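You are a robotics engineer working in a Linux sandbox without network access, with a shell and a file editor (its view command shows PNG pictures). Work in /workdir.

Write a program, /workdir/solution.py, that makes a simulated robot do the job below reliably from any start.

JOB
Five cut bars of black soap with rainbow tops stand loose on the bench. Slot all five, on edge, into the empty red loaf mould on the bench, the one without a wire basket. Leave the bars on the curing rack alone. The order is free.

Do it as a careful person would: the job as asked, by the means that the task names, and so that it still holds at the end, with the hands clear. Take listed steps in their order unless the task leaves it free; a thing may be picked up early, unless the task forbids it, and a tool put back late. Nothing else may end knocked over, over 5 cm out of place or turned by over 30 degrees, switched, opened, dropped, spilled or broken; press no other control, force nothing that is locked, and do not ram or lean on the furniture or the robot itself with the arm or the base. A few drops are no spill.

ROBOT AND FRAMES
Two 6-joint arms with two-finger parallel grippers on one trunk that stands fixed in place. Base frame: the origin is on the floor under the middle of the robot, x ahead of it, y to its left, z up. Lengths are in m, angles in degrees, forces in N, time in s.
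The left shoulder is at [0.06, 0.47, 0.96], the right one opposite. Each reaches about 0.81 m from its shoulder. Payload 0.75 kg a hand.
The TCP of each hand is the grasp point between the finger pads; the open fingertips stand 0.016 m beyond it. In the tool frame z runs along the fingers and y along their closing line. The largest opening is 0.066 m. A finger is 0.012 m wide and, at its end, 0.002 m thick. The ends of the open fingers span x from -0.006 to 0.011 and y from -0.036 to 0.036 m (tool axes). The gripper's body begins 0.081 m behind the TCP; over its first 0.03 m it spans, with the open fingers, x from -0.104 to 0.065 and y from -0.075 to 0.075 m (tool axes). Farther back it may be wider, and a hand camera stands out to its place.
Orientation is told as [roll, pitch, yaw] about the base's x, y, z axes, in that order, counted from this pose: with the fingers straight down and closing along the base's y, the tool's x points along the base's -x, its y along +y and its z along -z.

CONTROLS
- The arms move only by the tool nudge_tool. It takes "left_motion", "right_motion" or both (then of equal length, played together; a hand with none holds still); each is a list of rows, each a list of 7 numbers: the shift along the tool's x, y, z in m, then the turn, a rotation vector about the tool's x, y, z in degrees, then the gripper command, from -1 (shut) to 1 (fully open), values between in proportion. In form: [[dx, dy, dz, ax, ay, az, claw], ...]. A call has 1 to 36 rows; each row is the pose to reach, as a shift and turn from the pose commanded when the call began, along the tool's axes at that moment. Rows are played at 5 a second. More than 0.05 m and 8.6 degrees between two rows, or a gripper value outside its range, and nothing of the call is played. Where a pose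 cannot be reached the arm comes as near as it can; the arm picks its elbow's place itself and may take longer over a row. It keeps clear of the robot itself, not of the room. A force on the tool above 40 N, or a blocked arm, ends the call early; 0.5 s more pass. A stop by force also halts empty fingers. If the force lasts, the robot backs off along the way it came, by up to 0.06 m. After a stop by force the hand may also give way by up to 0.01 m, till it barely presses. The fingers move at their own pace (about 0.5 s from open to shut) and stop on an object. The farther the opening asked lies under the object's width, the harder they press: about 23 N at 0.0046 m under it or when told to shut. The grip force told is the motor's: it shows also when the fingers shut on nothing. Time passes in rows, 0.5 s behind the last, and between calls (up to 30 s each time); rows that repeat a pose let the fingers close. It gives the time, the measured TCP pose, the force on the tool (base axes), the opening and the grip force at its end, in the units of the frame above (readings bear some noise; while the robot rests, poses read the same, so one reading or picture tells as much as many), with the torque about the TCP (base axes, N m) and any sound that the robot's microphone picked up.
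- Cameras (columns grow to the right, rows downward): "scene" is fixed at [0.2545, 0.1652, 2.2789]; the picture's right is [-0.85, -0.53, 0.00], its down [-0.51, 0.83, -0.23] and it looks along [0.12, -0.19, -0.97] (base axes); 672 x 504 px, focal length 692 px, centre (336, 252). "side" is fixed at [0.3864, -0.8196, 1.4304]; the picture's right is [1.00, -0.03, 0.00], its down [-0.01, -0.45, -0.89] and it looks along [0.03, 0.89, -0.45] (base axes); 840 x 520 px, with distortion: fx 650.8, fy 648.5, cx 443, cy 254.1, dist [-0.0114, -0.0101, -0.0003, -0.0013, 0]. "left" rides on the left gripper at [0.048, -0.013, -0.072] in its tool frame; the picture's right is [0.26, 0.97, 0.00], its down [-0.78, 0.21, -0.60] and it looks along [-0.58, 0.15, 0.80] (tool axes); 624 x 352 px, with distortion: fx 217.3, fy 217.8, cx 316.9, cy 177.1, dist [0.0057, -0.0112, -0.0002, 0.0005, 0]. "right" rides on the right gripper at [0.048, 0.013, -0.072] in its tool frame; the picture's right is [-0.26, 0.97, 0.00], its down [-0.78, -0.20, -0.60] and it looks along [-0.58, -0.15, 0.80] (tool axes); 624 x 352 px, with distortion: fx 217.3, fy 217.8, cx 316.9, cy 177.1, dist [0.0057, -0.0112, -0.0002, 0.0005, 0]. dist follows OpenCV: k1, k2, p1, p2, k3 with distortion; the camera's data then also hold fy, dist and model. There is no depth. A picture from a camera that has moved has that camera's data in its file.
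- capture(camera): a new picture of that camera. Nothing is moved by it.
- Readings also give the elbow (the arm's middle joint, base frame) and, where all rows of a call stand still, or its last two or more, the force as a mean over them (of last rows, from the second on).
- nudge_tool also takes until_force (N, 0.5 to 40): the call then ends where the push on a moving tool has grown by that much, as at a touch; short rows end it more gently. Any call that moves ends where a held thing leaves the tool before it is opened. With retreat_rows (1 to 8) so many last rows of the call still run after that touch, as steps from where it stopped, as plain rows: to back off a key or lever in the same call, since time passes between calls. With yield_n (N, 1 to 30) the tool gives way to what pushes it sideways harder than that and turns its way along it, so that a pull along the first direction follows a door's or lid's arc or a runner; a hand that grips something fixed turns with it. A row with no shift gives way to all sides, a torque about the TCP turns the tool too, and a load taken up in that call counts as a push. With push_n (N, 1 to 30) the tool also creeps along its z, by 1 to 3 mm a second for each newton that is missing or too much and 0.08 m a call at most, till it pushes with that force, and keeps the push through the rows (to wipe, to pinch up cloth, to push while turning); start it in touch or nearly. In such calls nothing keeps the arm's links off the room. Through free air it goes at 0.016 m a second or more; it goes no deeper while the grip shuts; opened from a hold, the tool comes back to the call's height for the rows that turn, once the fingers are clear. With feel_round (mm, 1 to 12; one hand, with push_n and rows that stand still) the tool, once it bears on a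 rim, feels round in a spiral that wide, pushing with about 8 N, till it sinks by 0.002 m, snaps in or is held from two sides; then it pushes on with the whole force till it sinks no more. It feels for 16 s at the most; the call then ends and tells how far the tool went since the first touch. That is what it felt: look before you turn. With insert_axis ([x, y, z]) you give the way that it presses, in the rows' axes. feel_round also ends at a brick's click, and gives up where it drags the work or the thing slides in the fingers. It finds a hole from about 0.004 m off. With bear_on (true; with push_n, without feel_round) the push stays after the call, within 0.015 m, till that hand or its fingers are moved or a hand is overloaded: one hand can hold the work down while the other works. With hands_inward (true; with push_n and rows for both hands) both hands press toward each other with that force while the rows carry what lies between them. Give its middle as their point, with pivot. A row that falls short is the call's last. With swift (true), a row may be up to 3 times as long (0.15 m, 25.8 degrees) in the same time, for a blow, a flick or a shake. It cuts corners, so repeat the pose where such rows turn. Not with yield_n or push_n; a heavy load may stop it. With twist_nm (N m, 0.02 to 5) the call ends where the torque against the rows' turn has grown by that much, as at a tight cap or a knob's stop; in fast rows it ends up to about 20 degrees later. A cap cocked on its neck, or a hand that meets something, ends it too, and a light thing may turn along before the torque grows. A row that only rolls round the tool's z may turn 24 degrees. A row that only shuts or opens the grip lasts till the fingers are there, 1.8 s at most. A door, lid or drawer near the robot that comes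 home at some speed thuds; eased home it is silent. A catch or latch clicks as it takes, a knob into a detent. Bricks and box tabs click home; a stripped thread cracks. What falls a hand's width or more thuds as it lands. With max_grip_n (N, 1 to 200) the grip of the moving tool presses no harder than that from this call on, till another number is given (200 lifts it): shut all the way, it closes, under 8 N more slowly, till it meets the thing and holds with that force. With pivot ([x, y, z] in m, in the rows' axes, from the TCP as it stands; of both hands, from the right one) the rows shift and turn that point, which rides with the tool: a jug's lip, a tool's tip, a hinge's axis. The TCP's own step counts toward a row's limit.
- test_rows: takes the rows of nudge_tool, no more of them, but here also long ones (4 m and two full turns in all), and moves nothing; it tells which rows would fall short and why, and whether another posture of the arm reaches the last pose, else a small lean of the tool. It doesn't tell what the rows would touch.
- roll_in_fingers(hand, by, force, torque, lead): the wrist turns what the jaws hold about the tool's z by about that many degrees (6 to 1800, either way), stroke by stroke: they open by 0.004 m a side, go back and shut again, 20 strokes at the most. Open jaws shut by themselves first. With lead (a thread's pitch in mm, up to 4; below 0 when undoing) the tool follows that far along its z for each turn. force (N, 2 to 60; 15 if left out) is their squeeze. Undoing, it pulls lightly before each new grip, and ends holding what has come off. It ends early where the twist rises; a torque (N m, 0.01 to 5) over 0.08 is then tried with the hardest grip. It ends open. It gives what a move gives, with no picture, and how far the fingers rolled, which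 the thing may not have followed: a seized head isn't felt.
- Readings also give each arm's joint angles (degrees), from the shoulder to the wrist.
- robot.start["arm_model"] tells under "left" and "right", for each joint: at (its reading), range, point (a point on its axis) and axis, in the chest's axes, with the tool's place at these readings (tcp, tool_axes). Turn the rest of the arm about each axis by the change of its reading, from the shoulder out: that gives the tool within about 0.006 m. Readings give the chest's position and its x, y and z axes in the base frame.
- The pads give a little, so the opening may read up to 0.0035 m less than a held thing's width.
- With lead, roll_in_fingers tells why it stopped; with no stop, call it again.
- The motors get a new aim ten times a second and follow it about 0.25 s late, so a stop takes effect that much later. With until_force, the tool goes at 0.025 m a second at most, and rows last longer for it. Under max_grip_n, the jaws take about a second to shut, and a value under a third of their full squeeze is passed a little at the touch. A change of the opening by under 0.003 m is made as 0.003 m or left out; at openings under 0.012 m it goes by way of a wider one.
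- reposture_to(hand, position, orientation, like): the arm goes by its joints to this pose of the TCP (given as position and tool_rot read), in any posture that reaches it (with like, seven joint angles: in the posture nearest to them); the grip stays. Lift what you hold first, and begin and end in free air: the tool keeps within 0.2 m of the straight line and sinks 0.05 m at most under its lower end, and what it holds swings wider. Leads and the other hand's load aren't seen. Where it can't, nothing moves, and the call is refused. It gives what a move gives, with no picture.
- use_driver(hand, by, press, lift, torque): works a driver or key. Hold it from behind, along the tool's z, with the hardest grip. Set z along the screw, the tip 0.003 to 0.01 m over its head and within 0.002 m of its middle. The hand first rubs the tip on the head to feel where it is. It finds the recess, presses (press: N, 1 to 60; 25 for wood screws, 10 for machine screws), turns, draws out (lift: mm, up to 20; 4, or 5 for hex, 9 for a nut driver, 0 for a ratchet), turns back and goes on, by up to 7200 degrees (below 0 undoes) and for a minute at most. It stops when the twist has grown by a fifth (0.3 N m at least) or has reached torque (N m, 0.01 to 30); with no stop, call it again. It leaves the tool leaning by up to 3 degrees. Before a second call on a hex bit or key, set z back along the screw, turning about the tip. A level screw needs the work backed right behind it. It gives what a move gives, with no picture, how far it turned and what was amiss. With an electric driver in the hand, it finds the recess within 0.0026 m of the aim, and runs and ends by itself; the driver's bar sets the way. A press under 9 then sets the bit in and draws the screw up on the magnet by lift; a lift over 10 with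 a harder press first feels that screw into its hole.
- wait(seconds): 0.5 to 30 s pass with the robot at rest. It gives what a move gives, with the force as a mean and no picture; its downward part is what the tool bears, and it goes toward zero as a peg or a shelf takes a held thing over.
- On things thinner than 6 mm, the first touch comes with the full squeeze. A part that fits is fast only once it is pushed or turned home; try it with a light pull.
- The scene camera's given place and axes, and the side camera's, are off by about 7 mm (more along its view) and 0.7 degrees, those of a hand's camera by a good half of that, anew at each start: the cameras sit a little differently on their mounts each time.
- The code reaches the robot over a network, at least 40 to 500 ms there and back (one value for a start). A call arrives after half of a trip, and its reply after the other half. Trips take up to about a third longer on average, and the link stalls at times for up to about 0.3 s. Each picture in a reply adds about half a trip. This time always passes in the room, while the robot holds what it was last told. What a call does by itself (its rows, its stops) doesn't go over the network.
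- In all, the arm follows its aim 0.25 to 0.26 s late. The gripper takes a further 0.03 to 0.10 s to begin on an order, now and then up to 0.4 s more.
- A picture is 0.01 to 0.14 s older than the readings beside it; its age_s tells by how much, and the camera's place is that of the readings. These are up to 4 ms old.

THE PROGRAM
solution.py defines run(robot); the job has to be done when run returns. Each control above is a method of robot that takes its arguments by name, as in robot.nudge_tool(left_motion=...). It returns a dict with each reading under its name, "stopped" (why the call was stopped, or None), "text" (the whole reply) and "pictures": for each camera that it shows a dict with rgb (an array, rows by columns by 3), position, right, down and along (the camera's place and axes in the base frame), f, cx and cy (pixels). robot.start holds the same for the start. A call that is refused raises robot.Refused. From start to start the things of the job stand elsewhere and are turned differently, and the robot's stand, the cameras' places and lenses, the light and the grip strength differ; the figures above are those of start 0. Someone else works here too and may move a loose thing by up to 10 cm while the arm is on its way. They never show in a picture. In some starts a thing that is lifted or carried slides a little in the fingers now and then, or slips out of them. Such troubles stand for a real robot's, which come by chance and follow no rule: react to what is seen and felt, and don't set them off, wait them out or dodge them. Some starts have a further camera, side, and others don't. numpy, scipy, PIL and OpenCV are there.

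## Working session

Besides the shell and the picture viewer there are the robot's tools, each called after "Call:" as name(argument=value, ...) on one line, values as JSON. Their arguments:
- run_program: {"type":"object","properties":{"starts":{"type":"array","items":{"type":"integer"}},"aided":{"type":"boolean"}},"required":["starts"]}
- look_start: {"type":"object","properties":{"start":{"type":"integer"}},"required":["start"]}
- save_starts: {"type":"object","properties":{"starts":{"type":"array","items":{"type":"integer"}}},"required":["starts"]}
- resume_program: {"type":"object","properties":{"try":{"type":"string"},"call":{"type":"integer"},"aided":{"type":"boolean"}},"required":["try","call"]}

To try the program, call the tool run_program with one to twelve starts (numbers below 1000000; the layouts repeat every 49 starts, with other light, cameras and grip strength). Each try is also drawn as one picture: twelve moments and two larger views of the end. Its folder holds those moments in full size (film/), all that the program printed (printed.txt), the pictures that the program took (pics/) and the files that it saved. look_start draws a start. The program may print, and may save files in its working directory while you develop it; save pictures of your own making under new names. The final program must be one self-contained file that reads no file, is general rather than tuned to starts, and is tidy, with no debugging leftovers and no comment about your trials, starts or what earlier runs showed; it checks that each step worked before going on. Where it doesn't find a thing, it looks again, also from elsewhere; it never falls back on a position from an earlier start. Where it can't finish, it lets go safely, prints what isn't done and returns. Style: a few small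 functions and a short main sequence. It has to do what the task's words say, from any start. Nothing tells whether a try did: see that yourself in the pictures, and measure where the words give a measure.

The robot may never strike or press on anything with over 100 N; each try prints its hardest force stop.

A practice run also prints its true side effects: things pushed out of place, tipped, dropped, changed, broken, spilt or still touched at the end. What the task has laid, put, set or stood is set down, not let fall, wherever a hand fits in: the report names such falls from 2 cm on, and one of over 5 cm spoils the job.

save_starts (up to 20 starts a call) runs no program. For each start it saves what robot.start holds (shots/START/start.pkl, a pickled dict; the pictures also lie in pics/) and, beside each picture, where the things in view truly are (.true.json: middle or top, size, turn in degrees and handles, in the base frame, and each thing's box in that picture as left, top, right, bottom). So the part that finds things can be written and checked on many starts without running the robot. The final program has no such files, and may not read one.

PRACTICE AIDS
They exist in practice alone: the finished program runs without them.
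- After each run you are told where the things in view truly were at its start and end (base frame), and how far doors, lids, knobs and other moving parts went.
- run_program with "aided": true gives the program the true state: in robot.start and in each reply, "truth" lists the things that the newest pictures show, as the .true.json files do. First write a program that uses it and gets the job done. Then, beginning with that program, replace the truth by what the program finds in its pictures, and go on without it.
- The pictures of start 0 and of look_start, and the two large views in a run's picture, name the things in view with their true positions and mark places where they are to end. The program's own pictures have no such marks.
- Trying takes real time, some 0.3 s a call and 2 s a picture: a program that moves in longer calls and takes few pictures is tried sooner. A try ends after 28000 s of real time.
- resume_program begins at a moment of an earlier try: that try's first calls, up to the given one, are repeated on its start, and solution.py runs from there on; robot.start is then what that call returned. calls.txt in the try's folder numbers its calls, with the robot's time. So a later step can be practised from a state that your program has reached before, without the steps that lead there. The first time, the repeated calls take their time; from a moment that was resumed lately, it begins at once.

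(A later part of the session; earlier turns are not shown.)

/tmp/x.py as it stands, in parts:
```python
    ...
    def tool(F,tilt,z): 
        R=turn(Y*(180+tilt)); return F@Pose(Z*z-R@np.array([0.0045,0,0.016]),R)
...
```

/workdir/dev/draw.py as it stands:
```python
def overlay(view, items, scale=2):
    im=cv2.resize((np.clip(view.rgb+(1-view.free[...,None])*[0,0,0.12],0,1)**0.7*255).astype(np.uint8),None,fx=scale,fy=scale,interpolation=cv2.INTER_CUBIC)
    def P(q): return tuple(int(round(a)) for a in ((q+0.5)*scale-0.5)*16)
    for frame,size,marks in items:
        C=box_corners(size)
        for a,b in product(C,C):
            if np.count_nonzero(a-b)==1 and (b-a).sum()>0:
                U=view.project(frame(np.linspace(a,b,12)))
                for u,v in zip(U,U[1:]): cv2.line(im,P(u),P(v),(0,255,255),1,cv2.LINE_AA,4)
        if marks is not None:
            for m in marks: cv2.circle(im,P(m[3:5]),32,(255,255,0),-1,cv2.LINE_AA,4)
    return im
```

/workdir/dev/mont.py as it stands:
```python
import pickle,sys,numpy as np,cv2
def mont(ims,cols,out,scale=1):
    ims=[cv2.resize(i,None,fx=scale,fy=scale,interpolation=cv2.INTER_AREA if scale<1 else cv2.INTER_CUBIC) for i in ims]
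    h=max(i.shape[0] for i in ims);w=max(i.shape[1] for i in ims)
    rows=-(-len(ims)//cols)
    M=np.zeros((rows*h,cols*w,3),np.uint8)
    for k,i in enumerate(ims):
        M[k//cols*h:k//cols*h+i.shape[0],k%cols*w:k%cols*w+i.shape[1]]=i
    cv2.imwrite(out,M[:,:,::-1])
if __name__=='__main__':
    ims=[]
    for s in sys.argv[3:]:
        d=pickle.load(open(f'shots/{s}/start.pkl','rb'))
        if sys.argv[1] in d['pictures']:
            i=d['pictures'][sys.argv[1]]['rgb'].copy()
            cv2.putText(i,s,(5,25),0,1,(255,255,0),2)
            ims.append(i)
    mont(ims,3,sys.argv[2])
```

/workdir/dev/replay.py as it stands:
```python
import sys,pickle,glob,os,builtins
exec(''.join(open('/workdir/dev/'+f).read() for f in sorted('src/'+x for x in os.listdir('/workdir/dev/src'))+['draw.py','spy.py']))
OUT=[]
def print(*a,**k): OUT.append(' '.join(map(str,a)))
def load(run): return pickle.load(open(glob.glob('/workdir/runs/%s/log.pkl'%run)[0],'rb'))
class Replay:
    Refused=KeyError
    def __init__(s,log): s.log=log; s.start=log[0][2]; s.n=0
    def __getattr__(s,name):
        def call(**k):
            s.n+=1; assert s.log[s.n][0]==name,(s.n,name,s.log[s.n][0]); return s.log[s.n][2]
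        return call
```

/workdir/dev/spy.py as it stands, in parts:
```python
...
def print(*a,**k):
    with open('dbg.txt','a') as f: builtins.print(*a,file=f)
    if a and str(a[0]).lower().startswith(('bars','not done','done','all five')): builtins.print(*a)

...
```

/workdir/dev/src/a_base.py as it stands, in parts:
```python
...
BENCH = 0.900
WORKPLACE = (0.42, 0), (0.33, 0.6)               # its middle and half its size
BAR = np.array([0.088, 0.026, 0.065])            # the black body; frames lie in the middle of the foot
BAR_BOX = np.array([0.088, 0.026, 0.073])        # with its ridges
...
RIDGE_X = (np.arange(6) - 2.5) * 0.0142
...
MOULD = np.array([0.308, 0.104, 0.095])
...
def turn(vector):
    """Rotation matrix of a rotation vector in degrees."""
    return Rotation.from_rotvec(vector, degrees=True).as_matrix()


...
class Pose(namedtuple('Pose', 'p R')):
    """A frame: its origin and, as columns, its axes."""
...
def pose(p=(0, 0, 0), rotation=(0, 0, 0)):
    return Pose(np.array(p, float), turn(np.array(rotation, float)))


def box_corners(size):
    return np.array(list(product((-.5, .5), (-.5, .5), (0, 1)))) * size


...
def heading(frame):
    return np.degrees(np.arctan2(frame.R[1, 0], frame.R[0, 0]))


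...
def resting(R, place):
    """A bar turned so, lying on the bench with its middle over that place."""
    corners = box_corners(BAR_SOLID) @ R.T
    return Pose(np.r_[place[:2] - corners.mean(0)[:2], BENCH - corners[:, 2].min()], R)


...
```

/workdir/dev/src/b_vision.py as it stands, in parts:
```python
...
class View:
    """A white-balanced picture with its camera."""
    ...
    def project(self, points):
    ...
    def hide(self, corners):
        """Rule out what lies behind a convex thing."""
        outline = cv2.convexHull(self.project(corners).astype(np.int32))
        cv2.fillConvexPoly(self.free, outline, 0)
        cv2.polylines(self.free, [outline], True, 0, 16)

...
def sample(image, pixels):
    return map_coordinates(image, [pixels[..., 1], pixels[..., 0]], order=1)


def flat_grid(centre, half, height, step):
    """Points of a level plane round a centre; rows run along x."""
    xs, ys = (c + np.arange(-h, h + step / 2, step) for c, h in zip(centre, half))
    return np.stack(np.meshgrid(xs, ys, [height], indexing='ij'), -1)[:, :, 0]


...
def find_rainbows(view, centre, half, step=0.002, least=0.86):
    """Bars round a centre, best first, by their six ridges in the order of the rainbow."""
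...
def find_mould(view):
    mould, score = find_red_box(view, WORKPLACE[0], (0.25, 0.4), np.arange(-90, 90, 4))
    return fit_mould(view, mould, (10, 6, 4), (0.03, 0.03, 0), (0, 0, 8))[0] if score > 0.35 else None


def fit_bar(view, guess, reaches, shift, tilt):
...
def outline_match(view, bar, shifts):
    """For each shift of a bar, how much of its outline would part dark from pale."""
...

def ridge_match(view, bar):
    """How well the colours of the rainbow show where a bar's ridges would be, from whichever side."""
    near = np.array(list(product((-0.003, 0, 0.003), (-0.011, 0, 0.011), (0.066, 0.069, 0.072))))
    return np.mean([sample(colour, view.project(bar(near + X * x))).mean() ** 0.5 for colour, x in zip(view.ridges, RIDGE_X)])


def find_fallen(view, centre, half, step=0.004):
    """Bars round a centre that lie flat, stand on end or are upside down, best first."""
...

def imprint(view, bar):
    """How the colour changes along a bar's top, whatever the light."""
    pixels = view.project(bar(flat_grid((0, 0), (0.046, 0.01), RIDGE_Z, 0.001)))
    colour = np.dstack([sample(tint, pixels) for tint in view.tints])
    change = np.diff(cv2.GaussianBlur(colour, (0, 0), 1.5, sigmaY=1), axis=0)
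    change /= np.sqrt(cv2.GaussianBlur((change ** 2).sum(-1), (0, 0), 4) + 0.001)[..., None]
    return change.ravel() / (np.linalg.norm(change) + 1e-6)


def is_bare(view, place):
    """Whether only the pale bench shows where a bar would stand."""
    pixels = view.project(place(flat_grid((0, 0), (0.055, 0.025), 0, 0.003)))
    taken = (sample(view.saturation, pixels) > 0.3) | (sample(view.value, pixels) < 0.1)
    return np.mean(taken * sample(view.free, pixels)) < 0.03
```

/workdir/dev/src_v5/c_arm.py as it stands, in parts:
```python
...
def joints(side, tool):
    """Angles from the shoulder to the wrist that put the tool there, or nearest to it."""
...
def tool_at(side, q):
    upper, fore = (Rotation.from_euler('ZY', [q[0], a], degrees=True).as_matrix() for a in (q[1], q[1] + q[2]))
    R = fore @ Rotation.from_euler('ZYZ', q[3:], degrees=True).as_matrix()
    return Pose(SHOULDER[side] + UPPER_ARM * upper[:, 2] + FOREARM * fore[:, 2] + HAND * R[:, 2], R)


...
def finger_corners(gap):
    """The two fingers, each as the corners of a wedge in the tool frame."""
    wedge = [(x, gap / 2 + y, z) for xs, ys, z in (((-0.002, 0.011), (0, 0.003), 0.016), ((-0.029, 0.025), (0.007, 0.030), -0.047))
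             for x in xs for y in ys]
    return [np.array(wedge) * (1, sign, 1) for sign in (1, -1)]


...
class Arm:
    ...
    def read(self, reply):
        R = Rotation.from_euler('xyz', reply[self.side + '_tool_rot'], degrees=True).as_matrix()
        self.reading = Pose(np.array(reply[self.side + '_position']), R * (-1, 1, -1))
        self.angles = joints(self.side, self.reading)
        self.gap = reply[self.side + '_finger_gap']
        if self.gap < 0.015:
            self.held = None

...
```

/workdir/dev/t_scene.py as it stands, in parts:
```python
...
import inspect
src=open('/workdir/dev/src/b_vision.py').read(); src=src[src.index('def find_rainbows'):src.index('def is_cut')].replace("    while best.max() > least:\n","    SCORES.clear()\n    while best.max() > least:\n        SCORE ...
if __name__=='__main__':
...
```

```bash
cd /workdir/dev; grep -v "track\|cal \|errors\|fingers" ../runs/036_start34/dbg.txt | cut -c1-170 | sed -n 8,40p; python3 - <<'E'
import pickle
L=pickle.load(open('/workdir/runs/036_start34/log.pkl','rb'))
for i,(n,k,r) in enumerate(L):
    if n=='capture' and k['camera']=='scene' and 40<i<75: print(i,[(t['name'][:5],t['centre'],t['yaw']) for t in r['truth'] if t['name'] in('empty loaf mould','bar of rainbow soap') and t['centre'][1]>-0.05])
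E
```

```text
   take [0.5 9.6 -0.3 | 8.1 -0.2 -0.1] gap 0.0255 y 1.5
   STOP 45 stopped in row 6 (left hand): the held thing left the tool; the commanded pose is now the measured one
   TEXT 45 stopped in row 6 (left hand): the held thing left the tool; the commanded pose is now the measured one
Setback: the bar has slipped out
SURVEY call 50 loose 5 in 0 flat 0 at []
   spare cost 7.6
 PLAN right bar [ 0.542 -0.027] grip [-19.0 -0.6 60.0 | 7.6 44.9 3.1] gap 0.057 slot [ 0.025  0.061 14.     0.036] RELAY
   hover [0.4 1.4 2.8 | 0.0 0.0 0.3] 22
   near [0.2 -0.4 1.6 | 0.0 0.0 0.0] 22 tool [1.6 -1.8 1.2 | -0.1 -0.0 -0.2]
   down [-1.4  1.  -0.8]
   take [1.5 6.5 2.7 | 8.3 -0.3 -0.3] gap 0.0255 y -1.3
   spare cost 9.7
   ASIDE [345.6 -40.0 900.0 | -0.0 -0.0 -105.0]
SURVEY call 75 loose 5 in 0 flat 0 at []
 PLAN left bar [ 0.442 -0.052] grip [-16.7 -3.2 67.5 | 19.3 36.9 -6.0] gap 0.061 slot [ 0.025  0.061 14.     0.036] direct
   hover [4.5 3.8 0.2 | 0.0 0.0 0.5] 74
   near [-0.1 -1.0 3.2 | 0.0 0.0 -0.8] 42 tool [-8.9 -1.8 9.0 | 1.0 -0.4 -0.3]
   down [0.1 0.4 1. ]
   take [0.8 12.1 0.6 | 16.1 -0.5 -11.7] gap 0.0283 y -0.6
   high [0.0 -0.1 1.7 | 0.1 -0.0 0.4] 65/45
   low [-0.7 0.3 0.8 | 0.0 0.3 -0.2] 63/42
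     ends 10 -9 play 4.2 est [-2.3 -19.9 86.0 | 1.6 12.7 1.7] true along 15 across 7 z 89 tilt 21 yaw 1 M [0.485, 0.1, 0.947] 0.0
     ends 20 18 play 2.1 est [-1.6 -16.3 67.5 | 2.0 1.5 0.1] true along 16 across 0 z 71 tilt 15 yaw 1 M [0.485, 0.1, 0.947] 0.0
     ends 90 88 play 2.3 est [-1.8 -37.2 -9.0 | -1.1 0.8 0.2] true along 52 across 0 z 2 tilt 17 yaw 1 M [0.485, 0.1, 0.947] 0.0
   left
SURVEY call 111 loose 4 in 1 flat 0 at [64]
 PLAN left bar [0.49  0.311] grip [-12.5 0.0 60.0 | 0.0 32.0 0.0] gap 0.055 slot [ 0.025  0.025 14.     0.036] direct
   hover [-2.8 -2.3 3.5 | 0.0 0.0 -0.3] 77
   near [-0.2 -0.5 1.2 | 0.0 0.0 0.1] 79 tool [-0.1 0.1 0.2 | -0.2 0.0 -0.1]
   down [-0.3 -0.2  0.9]
   take [-0.1 0.7 -0.5 | 0.2 -0.1 -0.3] gap 0.0255 y 0.5
   high [-0.5 -0.1 1.8 | 0.1 0.1 0.3] 69/49
   low [-0.8 0.1 0.4 | 0.1 0.3 -0.2] 62/37
50 [('bar o', [0.385, 0.169, 0.936], 176.0), ('bar o', [0.496, 0.32, 0.936], -145.0), ('bar o', [0.548, -0.025, 0.936], 59.0)]
```

```bash
cd /workdir/dev; cat > t_fall2.py <<'E'
exec(open('/workdir/dev/replay.py').read())
import time
from mont import mont
P=builtins.print; ims=[]
def kind(b): return 'UEF?'[int(np.argmax(abs(b.R[2,[2,0,1]])))] if b.R[2,2]>-0.5 else 'D'
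for run in sys.argv[1:]:
    L=load(run); S=eval([l for l in open('/workdir/runs/%s/dbg.txt'%run) if l.startswith('STATE')][-1].split(' ',2)[2])
    for i,(n,k,r) in enumerate(L):
        if n=='capture' and k['camera']!='scene':
            T=[t for t in r['truth'] if t['name'].startswith('bar') and t['tilt']>30 and 0.9<t['centre'][2]<0.95]
            s=k['camera']; rr=[x for _,_,x in L[:i] if s+'_position' in x][-1]
            if not T or rr[s+'_finger_gap']<0.06: continue
            R=Rotation.from_euler('xyz',rr[s+'_tool_rot'],degrees=True).as_matrix(); rd=Pose(np.array(rr[s+'_position']),R*(-1,1,-1))
            e,p,Re=S['arms'][s]; tool=tool_at(s,joints(s,rd)+e); v=View(r['pictures'][s]); v.camera=tool@Pose(np.array(p),np.array(Re))
            for c in finger_corners(0.066): v.hide(tool(c))
            t=min(T,key=lambda t:np.linalg.norm(t['centre']-tool.p))
            if np.linalg.norm(t['centre']-tool.p)>0.22: continue
            t0=time.time(); F=find_fallen(v,np.array(t['centre'])+(0.005,0.005,0),(0.12,0.12))
            P(run,i,t['centre'],t['yaw'],'%.1fs'%(time.time()-t0),'rainbows',[np.round(b.p[:2],3) for b in find_rainbows(v,t['centre'],(0.12,0.12))])
            for sc,rm,b in F[:3]: P('   %.2f'%sc,rm,kind(b),np.round(b(Z*0.0365)-t['centre'],3),round(heading(b)))
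            ims.append(overlay(v,[(b,BAR,None) for sc,rm,b in F if sc>0.5]))
mont(ims,3,"/tmp/z.png",0.5)
E
python3 t_fall2.py 037_start11 037_start16 037_start2 037_start22 037_start27 037_start6
```

```text
037_start11 53 [0.348, 0.291, 0.913] 99.0 0.3s rainbows []
   0.82 [0.   0.   0.   0.76] F [-0.008 -0.     0.   ] 99
   0.65 [0.01 0.08 0.15 0.8 ] U [-0.009 -0.145  0.023] -127
037_start11 82 [0.259, -0.284, 0.913] -81.0 0.5s rainbows []
   0.61 [0. 0. 0. 0.] U [-0.128 -0.128  0.023] 107
   0.52 [0.   0.   0.06 0.4 ] F [-0.017  0.     0.   ] -89
   0.52 [0.   0.   0.02 0.23] U [0.024 0.143 0.023] -173
037_start11 91 [0.259, -0.284, 0.913] -81.0 0.7s rainbows []
   0.73 [0.   0.09 0.13 0.15] D [-0.012  0.017  0.02 ] -170
   0.70 [0.02 0.12 0.16 0.18] F [-0.009 -0.008  0.   ] 10
   0.67 [0. 0. 0. 0.] F [-0.135 -0.095  0.   ] -24
037_start16 51 [0.306, 0.356, 0.913] 161.0 0.3s rainbows []
   0.88 [0.   0.   0.   0.82] F [ 0.002 -0.004  0.   ] 161
   0.70 [0.   0.   0.01 0.02] E [-0.142  0.072  0.031] 54
037_start16 94 [0.277, -0.264, 0.913] -47.0 0.5s rainbows []
   0.74 [0.   0.   0.11 0.43] F [0.002 0.001 0.   ] -47
   0.55 [0. 0. 0. 0.] E [-0.138 -0.145  0.031] 103
   0.51 [0. 0. 0. 0.] D [-0.073  0.06   0.02 ] -98
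037_start22 50 [0.324, 0.354, 0.913] -126.0 0.3s rainbows []
   0.87 [0.   0.   0.01 0.79] F [ 0.006 -0.004  0.   ] -126
   0.56 [0. 0. 0. 0.] E [-0.125  0.055  0.031] 45
037_start22 78 [0.312, 0.158, 0.913] -36.0 0.5s rainbows []
   0.81 [0.   0.   0.07 0.78] F [ 0.004 -0.004  0.   ] -36
   0.51 [0.1  0.2  0.22 0.23] U [ 0.049 -0.137  0.023] 0
   0.42 [0. 0. 0. 0.] F [-0.124 -0.01   0.   ] 90
037_start27 47 [0.351, 0.296, 0.913] 97.0 0.5s rainbows []
   0.86 [0.   0.   0.   0.75] F [0.001 0.    0.   ] 97
   0.72 [0.01 0.01 0.01 0.03] E [-0.14   0.099  0.031] -90
   0.52 [0.   0.   0.   0.37] U [ 0.032 -0.142  0.023] 141
037_start27 89 [0.357, -0.371, 0.913] -79.0 0.4s rainbows []
   0.84 [0.   0.   0.08 0.56] F [-0.    -0.001  0.   ] -79
   0.72 [0.   0.06 0.17 0.25] U [0.089 0.161 0.023] -141
```

View /tmp/z.png

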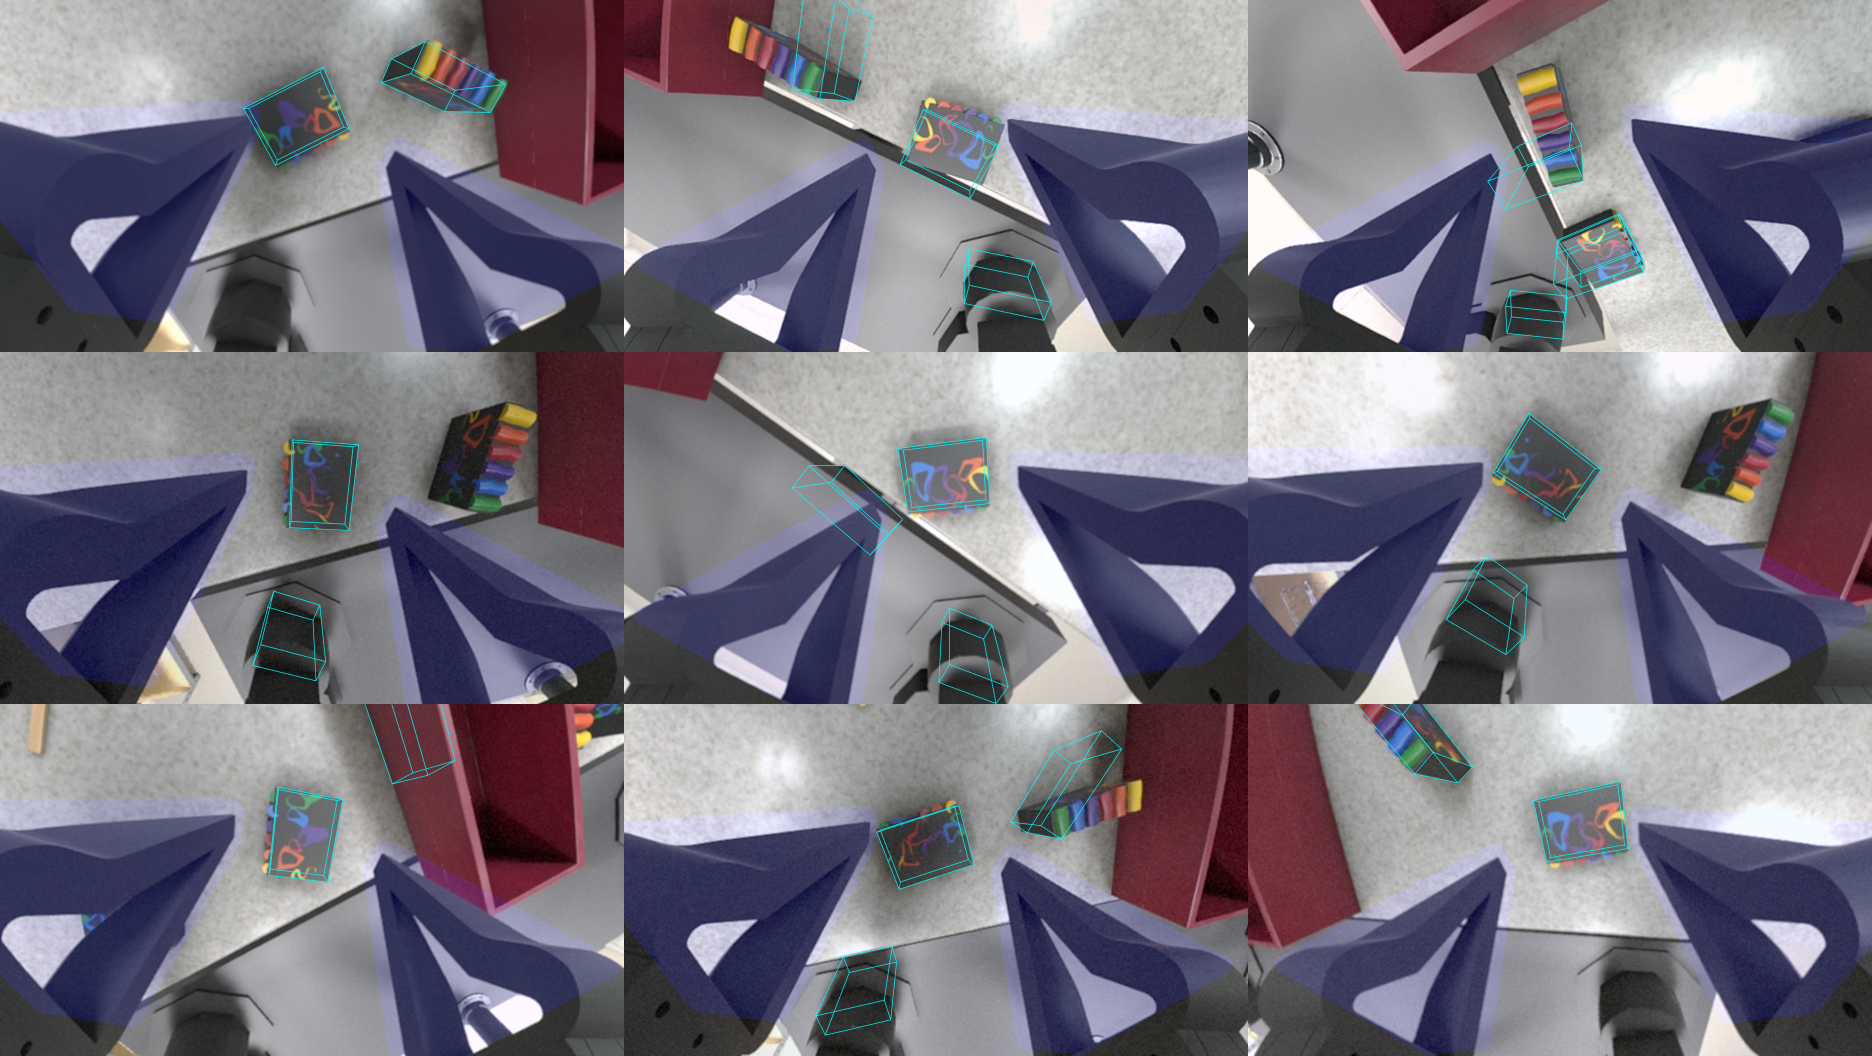

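```bash
cd /workdir/dev; grep -v "track\|cal \|errors\|fingers  *\(left\|right\)" ../runs/036_start34/dbg.txt | cut -c1-190 | sed -n 60,100p
```

```text
   near [-0.5 0.3 1.4 | 0.0 0.0 -0.6] 16 tool [-2.1 -0.6 0.9 | 0.1 0.3 -0.8]
   down [-1.7  1.2 16. ]
Setback: the fingers do not get down round the bar
SURVEY call 191 loose 2 in 3 flat 0 at [-9 27 64]
 PLAN left bar [0.381 0.165] grip [-4.0 4.7 67.0 | -22.9 11.8 -2.4] gap 0.040 slot [-0.047 -0.047 14.     0.036] direct
   hover [2.1 0.4 2.2 | 0.0 0.0 -2.7] 48
   near [0.2 0.5 2.4 | 0.0 0.0 0.1] 51 tool [0.5 0.4 0.4 | -0.0 0.2 0.1]
   down [-0.1  1.7 11.5]
Setback: the fingers do not get down round the bar
SURVEY call 203 loose 2 in 3 flat 0 at [-9 26 63]
   spare cost 2.3
 PLAN right bar [ 0.414 -0.175] grip [-12.5 0.0 60.0 | 0.0 32.0 0.0] gap 0.055 slot [-0.047 -0.047 14.     0.036] RELAY
   hover [-2.3 -3.8 3.8 | 0.0 0.0 0.6] 75
   near [-0.2 -0.0 1.6 | 0.0 0.0 -0.1] 63 tool [-2.5 0.6 6.6 | 0.5 0.2 0.5]
   down [-0.1  1.9 -0.2]
   take [0.6 -1.1 1.3 | 0.0 -0.1 -0.5] gap 0.0255 y -1.1
   spare cost 2.3
   ASIDE [345.6 -20.0 900.0 | -0.0 -0.0 -90.0]
SURVEY call 225 loose 2 in 3 flat 0 at [-10  26  63]
 PLAN left bar [ 0.353 -0.018] grip [-9.0 0.0 60.0 | 0.0 25.0 0.0] gap 0.055 slot [-0.047 -0.047 14.     0.036] direct
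   hover [-0.8 -5.7 2.1 | 0.0 0.0 0.1] 22
   near [0.6 -0.0 0.3 | 0.0 0.0 0.0] 69 tool [4.9 -0.9 -13.3 | 0.8 1.2 0.4]
   down [ 0.2  0.6 -2.3]
   take [0.4 0.9 4.3 | 0.2 -0.1 -0.1] gap 0.0255 y 0.6
   high [0.1 -0.0 1.3 | 0.2 0.2 0.2] 68/39
   low [-0.6 1.5 0.1 | 0.2 0.4 -0.0] 58/35
     ends 8 -7 play 2.4 est [-0.9 -20.1 86.0 | 1.7 9.9 1.6] true along -54 across 6 z 88 tilt 16 yaw -1 M [0.484, 0.102, 0.948] 0.0
     ends 18 15 play 0.6 est [-0.1 -16.5 70.4 | 1.9 1.6 -0.1] true along -54 across 0 z 73 tilt 13 yaw -1 M [0.484, 0.103, 0.947] 0.0
     ends 88 88 play 0.1 est [0.4 -0.0 0.9 | -0.1 -0.0 -0.0] true along -55 across -1 z 1 tilt 13 yaw -1 M [0.484, 0.103, 0.947] 0.0
   left
SURVEY call 257 loose 1 in 4 flat 0 at [-45 -10  26  63]
 PLAN left bar [0.381 0.165] grip [-13.5 -4.6 67.0 | 25.6 29.0 -5.1] gap 0.042 slot [-0.096 -0.096  3.     0.049] direct
   hover [3.8 1.4 -0.5 | 0.0 0.0 1.6] 24
   near [0.3 0.5 -1.7 | 0.0 0.0 -0.7] 17 tool [0.9 -0.0 -2.8 | 0.2 0.2 -0.4]
   down [-3.   4.1 26.1]
Setback: the fingers do not get down round the bar
SURVEY call 271 loose 1 in 4 flat 0 at [-45 -10  26  63]
 PLAN left bar [0.384 0.164] grip [-17.0 4.6 67.0 | -26.0 35.9 3.6] gap 0.042 slot [-0.096 -0.096  3.     0.049] direct
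   hover [2.3 -0.4 1.6 | 0.0 0.0 -0.2] 51
   near [0.3 -0.1 -0.7 | 0.0 0.0 -0.4] 22 tool [2.1 -1.5 -1.3 | 0.2 -0.1 -0.2]
   down [-1.3 -6.  19.6]
```

```bash
cd /workdir/dev; cp -r src src_v6; python3 - <<'E'
import re
p='src/b_vision.py'; s=open(p).read()
a=s.index('def ridge_match'); b=s.index('def imprint')
s=s[:a]+'''def ridge_match(view, bar, shifts):
    """For each shift of a bar, how well the colours of the rainbow show at its ridges, from whichever side."""
    near = np.array(list(product((-0.003, 0, 0.003), (-0.011, 0, 0.011), (0.066, 0.069, 0.072))))
    return np.mean([sample(colour, view.project(bar(near + X * x) + shifts[:, None])).mean(1) ** 0.5
                    for colour, x in zip(view.ridges, RIDGE_X)], axis=0)


def fit_fallen(view, guesses):
    """The guess that best matches a fallen bar in the picture, moved onto it, and how well it does."""
    shifts = flat_grid((0, 0), (0.014, 0.014), 0, 0.002).reshape(-1, 3)
    scores = np.array([outline_match(view, guess, shifts) + ridge_match(view, guess, shifts) for guess in guesses])
    k, shift = np.unravel_index(scores.argmax(), scores.shape)
    return fit_bar(view, guesses[k] + shifts[shift], (3, 2), (0.002, 0.002, 0), (0, 0, 4))[0], scores.max()


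def find_fallen(view, centre, half, step=0.004):
    """Bars round a centre that lie flat, stand on end or are upside down, best first."""
    grid = flat_grid(centre, half, BENCH + 0.03, step)
    pixels = view.project(grid)
    pale = -sample(view.dark, pixels)
    around = cv2.morphologyEx(cv2.medianBlur(pale, 5), cv2.MORPH_CLOSE, np.ones((int(0.12 / step) | 1,) * 2))
    blobs = cv2.GaussianBlur(np.clip(3.5 - 5 * pale / (around + 0.01), 0, 1) * sample(view.free, pixels), (0, 0), 0.018 / step)
    shifts = flat_grid((0, 0), (0.028, 0.028), 0, step).reshape(-1, 3)
    flips = [pose(Z * 0.035, flip) @ pose(Z * -0.035) for flip in np.eye(4, 3) * 180]
    found = []
    for spot in grid[(blobs == maximum_filter(blobs, 11)) & (blobs > 0.25)]:
        guesses = [resting(turn(Z * yaw) @ turn(way), spot) for way, yaw in product((X * 90, Y * 90, X * 180), range(0, 180, 9))]
        scores = np.array([outline_match(view, guess, shifts) for guess in guesses])
        likely = [guesses[k] + shifts[scores[k].argmax()] for k in np.argsort(-scores.max(1))[:6]]
        found.append(fit_fallen(view, [guess @ flip for guess, flip in product(likely, flips)]))
    global DBG; DBG = sorted(found, key=lambda f: -f[1])  #D
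    return [bar for bar, score in sorted(found, key=lambda f: -f[1]) if score > 1.15]


'''+s[b:]
s=s.replace('''def is_bare(view, place):
    """Whether only the pale bench shows where a bar would stand."""
    pixels = view.project(place(flat_grid((0, 0), (0.055, 0.025), 0, 0.003)))
''','''def is_bare(view, place, half=(0.055, 0.025)):
    """Whether only the pale bench shows round a place."""
    pixels = view.project(place(flat_grid((0, 0), half, 0, 0.003)))
''')
open(p,'w').write(s)
E
cat > t_fp.py <<'E'
exec(open('/workdir/dev/replay.py').read())
import time
from multiprocessing import Pool
P=builtins.print
def kind(b): return 'UEF?'[int(np.argmax(abs(b.R[2,[2,0,1]])))] if b.R[2,2]>-0.5 else 'D'
def one(k):
    if isinstance(k,int): pic=pickle.load(open('/workdir/shots/%d/start.pkl'%k,'rb'))['pictures']['scene']; T=''
    else:
        r=[r for n,kk,r in load(k) if n=='capture' and kk['camera']=='scene'][-1]; pic=r['pictures']['scene']; T=[(t['centre'],t['yaw']) for t in r['truth'] if t['name'].startswith('bar') and t['tilt']>30]
    v=View(pic); m=find_mould(v); st=find_rainbows(v,*WORKPLACE); t0=time.time()
    if m: v.hide(m(box_corners(MOULD)))
    for b in st: v.hide(b(box_corners(BAR_BOX)))
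    find_fallen(v,*WORKPLACE)
    return '%s n%d %.0fs '%(k,len(st),time.time()-t0)+' '.join('%.2f%s(%.2f %.2f %d)'%(sc,kind(b),*b(Z*.035)[:2],heading(b)) for b,sc in DBG[:4] if sc>0.95)+' '+str(T)
for l in Pool(2).map(one,list(range(0,60))+['037_start%d'%k for k in (11,16,2,22,27,6)]+['034_start0']): 
    if '(' in l: P(l)
E
time python3 t_fp.py
```

```text
1 n5 5s 1.40U(0.48 0.12 -99) 
2 n5 5s 1.42F(0.75 0.01 -178) 1.31F(0.77 -0.12 -177) 
3 n5 3s 1.37D(0.69 0.13 -169) 
4 n5 5s 1.39D(0.70 0.11 -169) 
6 n5 3s 1.17U(0.69 0.15 -169) 
7 n5 3s 1.11F(0.35 0.39 -117) 
8 n5 4s 1.43F(0.77 -0.13 -166) 
11 n5 5s 1.38F(0.75 0.02 -170) 1.36F(0.74 0.06 -170) 1.29F(0.79 -0.14 -163) 0.96D(0.27 0.31 144) 
12 n4 6s 1.55F(0.71 0.15 -168) 1.14D(0.75 -0.02 142) 1.07U(0.73 0.15 -76) 1.04U(0.32 -0.25 107) 
13 n5 4s 1.10F(0.24 0.30 -8) 
16 n3 5s 1.39F(0.78 -0.04 -167) 
19 n5 3s 1.30F(0.23 0.22 171) 1.02E(0.69 0.05 -4) 1.00U(0.75 -0.11 99) 
20 n5 5s 1.46F(0.76 -0.08 -169) 1.40F(0.72 0.12 -165) 
22 n5 3s 0.96E(0.45 0.15 -15) 
26 n5 5s 1.35F(0.70 0.11 -169) 1.33F(0.71 0.07 -162) 1.33F(0.71 0.07 -162) 1.02U(0.72 -0.07 -170) 
27 n4 4s 1.42F(0.71 0.13 -170) 1.39U(0.27 -0.15 -69) 
28 n4 3s 1.11U(0.27 -0.33 -81) 
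29 n5 4s 1.45D(0.69 0.13 -168) 
31 n5 3s 1.25U(0.72 0.12 -178) 
32 n5 4s 1.48F(0.76 -0.13 -169) 1.40F(0.72 0.08 -162) 1.28D(0.71 0.12 -160) 
33 n4 3s 1.09E(0.36 -0.25 -110) 
34 n5 3s 0.98E(0.77 0.20 -105) 
35 n5 3s 1.37U(0.43 0.08 -37) 
36 n4 4s 1.36F(0.76 0.03 -170) 1.18D(0.73 0.18 -159) 0.99E(0.25 -0.11 -81) 
37 n4 4s 1.45F(0.77 -0.01 -165) 1.38F(0.73 0.14 -169) 1.35F(0.72 0.18 -170) 1.29D(0.41 0.25 -153) 
38 n5 4s 0.97D(0.27 0.00 -89) 
39 n4 4s 1.30U(0.23 -0.13 -93) 
40 n4 7s 1.61U(0.40 -0.28 35) 1.35F(0.77 -0.04 -179) 1.30F(0.76 0.00 178) 1.15D(0.74 0.10 -150) 
41 n5 4s 1.37U(0.76 0.03 -169) 
42 n5 3s 1.28D(0.45 0.12 172) 
43 n5 4s 1.32D(0.78 0.16 -154) 
44 n5 5s 1.23U(0.56 -0.20 44) 
45 n4 4s 1.39F(0.78 -0.08 -172) 1.39F(0.76 0.01 -170) 1.18U(0.28 0.24 -155) 1.01E(0.50 -0.26 -174) 
46 n5 3s 1.35F(0.75 -0.03 -169) 1.07D(0.78 -0.17 -162) 
47 n5 4s 1.44F(0.78 0.16 -169) 1.40U(0.37 0.24 99) 1.05F(0.25 -0.20 87) 0.99U(0.46 0.24 -162) 
50 n4 4s 1.47F(0.78 0.09 -170) 1.00D(0.40 -0.17 80) 
51 n3 7s 1.41F(0.72 0.07 -170) 1.37D(0.77 -0.18 -163) 1.31F(0.73 -0.01 -169) 1.25U(0.46 -0.28 63) 
52 n5 5s 1.38U(0.71 0.08 -153) 1.31D(0.36 -0.31 -126) 
53 n5 4s 1.47F(0.23 -0.31 90) 1.43F(0.68 0.10 -169) 
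54 n4 6s 1.40U(0.34 -0.12 -83) 1.19D(0.43 0.27 -81) 1.12D(0.32 0.26 -89) 
55 n4 5s 1.39D(0.34 0.27 27) 1.32U(0.33 -0.26 -12) 
56 n4 7s 1.39F(0.76 0.08 -170) 1.33F(0.75 0.17 -171) 1.17F(0.79 -0.04 -169) 1.15F(0.56 -0.63 -16) 
037_start11 n2 5s 1.77F(0.35 0.29 99) 1.66F(0.27 -0.29 -80) 1.37F(0.75 0.02 -170) 1.37F(0.74 0.06 -169) [([0.348, 0.291, 0.913], 99.0), ([0.259, -0.284, 0.913], -81.0)]
037_start16 n2 4s 1.67F(0.30 0.34 160) 1.46F(0.27 -0.28 -47) 1.38F(0.78 -0.04 -166) [([-0.027, -1.195, 0.013], 156.0), ([0.306, 0.356, 0.913], 161.0), ([0.277, -0.264, 0.913], -47.0)]
037_start2 n5 4s 1.39F(0.74 0.01 -170) 1.31F(0.77 -0.12 -177) 0.97U(0.65 -0.09 -83) 0.96E(0.18 0.27 89) []
037_start22 n2 2s 1.69F(0.31 0.15 -36) 1.61F(0.32 0.35 -126) [([0.312, 0.158, 0.913], -36.0), ([0.324, 0.354, 0.913], -126.0)]
037_start27 n2 5s 1.82F(0.36 0.30 96) 1.62F(0.36 -0.37 -79) 1.42F(0.71 0.13 -170) [([-0.021, -1.083, 0.013], -35.0), ([0.351, 0.296, 0.913], 97.0), ([0.357, -0.371, 0.913], -79.0)]
037_start6 n4 3s 1.17U(0.69 0.15 -169) [([0.021, 1.239, 0.013], -85.0)]
034_start0 n4 2s 1.28E(0.51 -0.14 -54) [([0.505, -0.131, 0.944], 156.0)]
real	2m59.593s
user	5m22.450s
sys	0m5.572s
```

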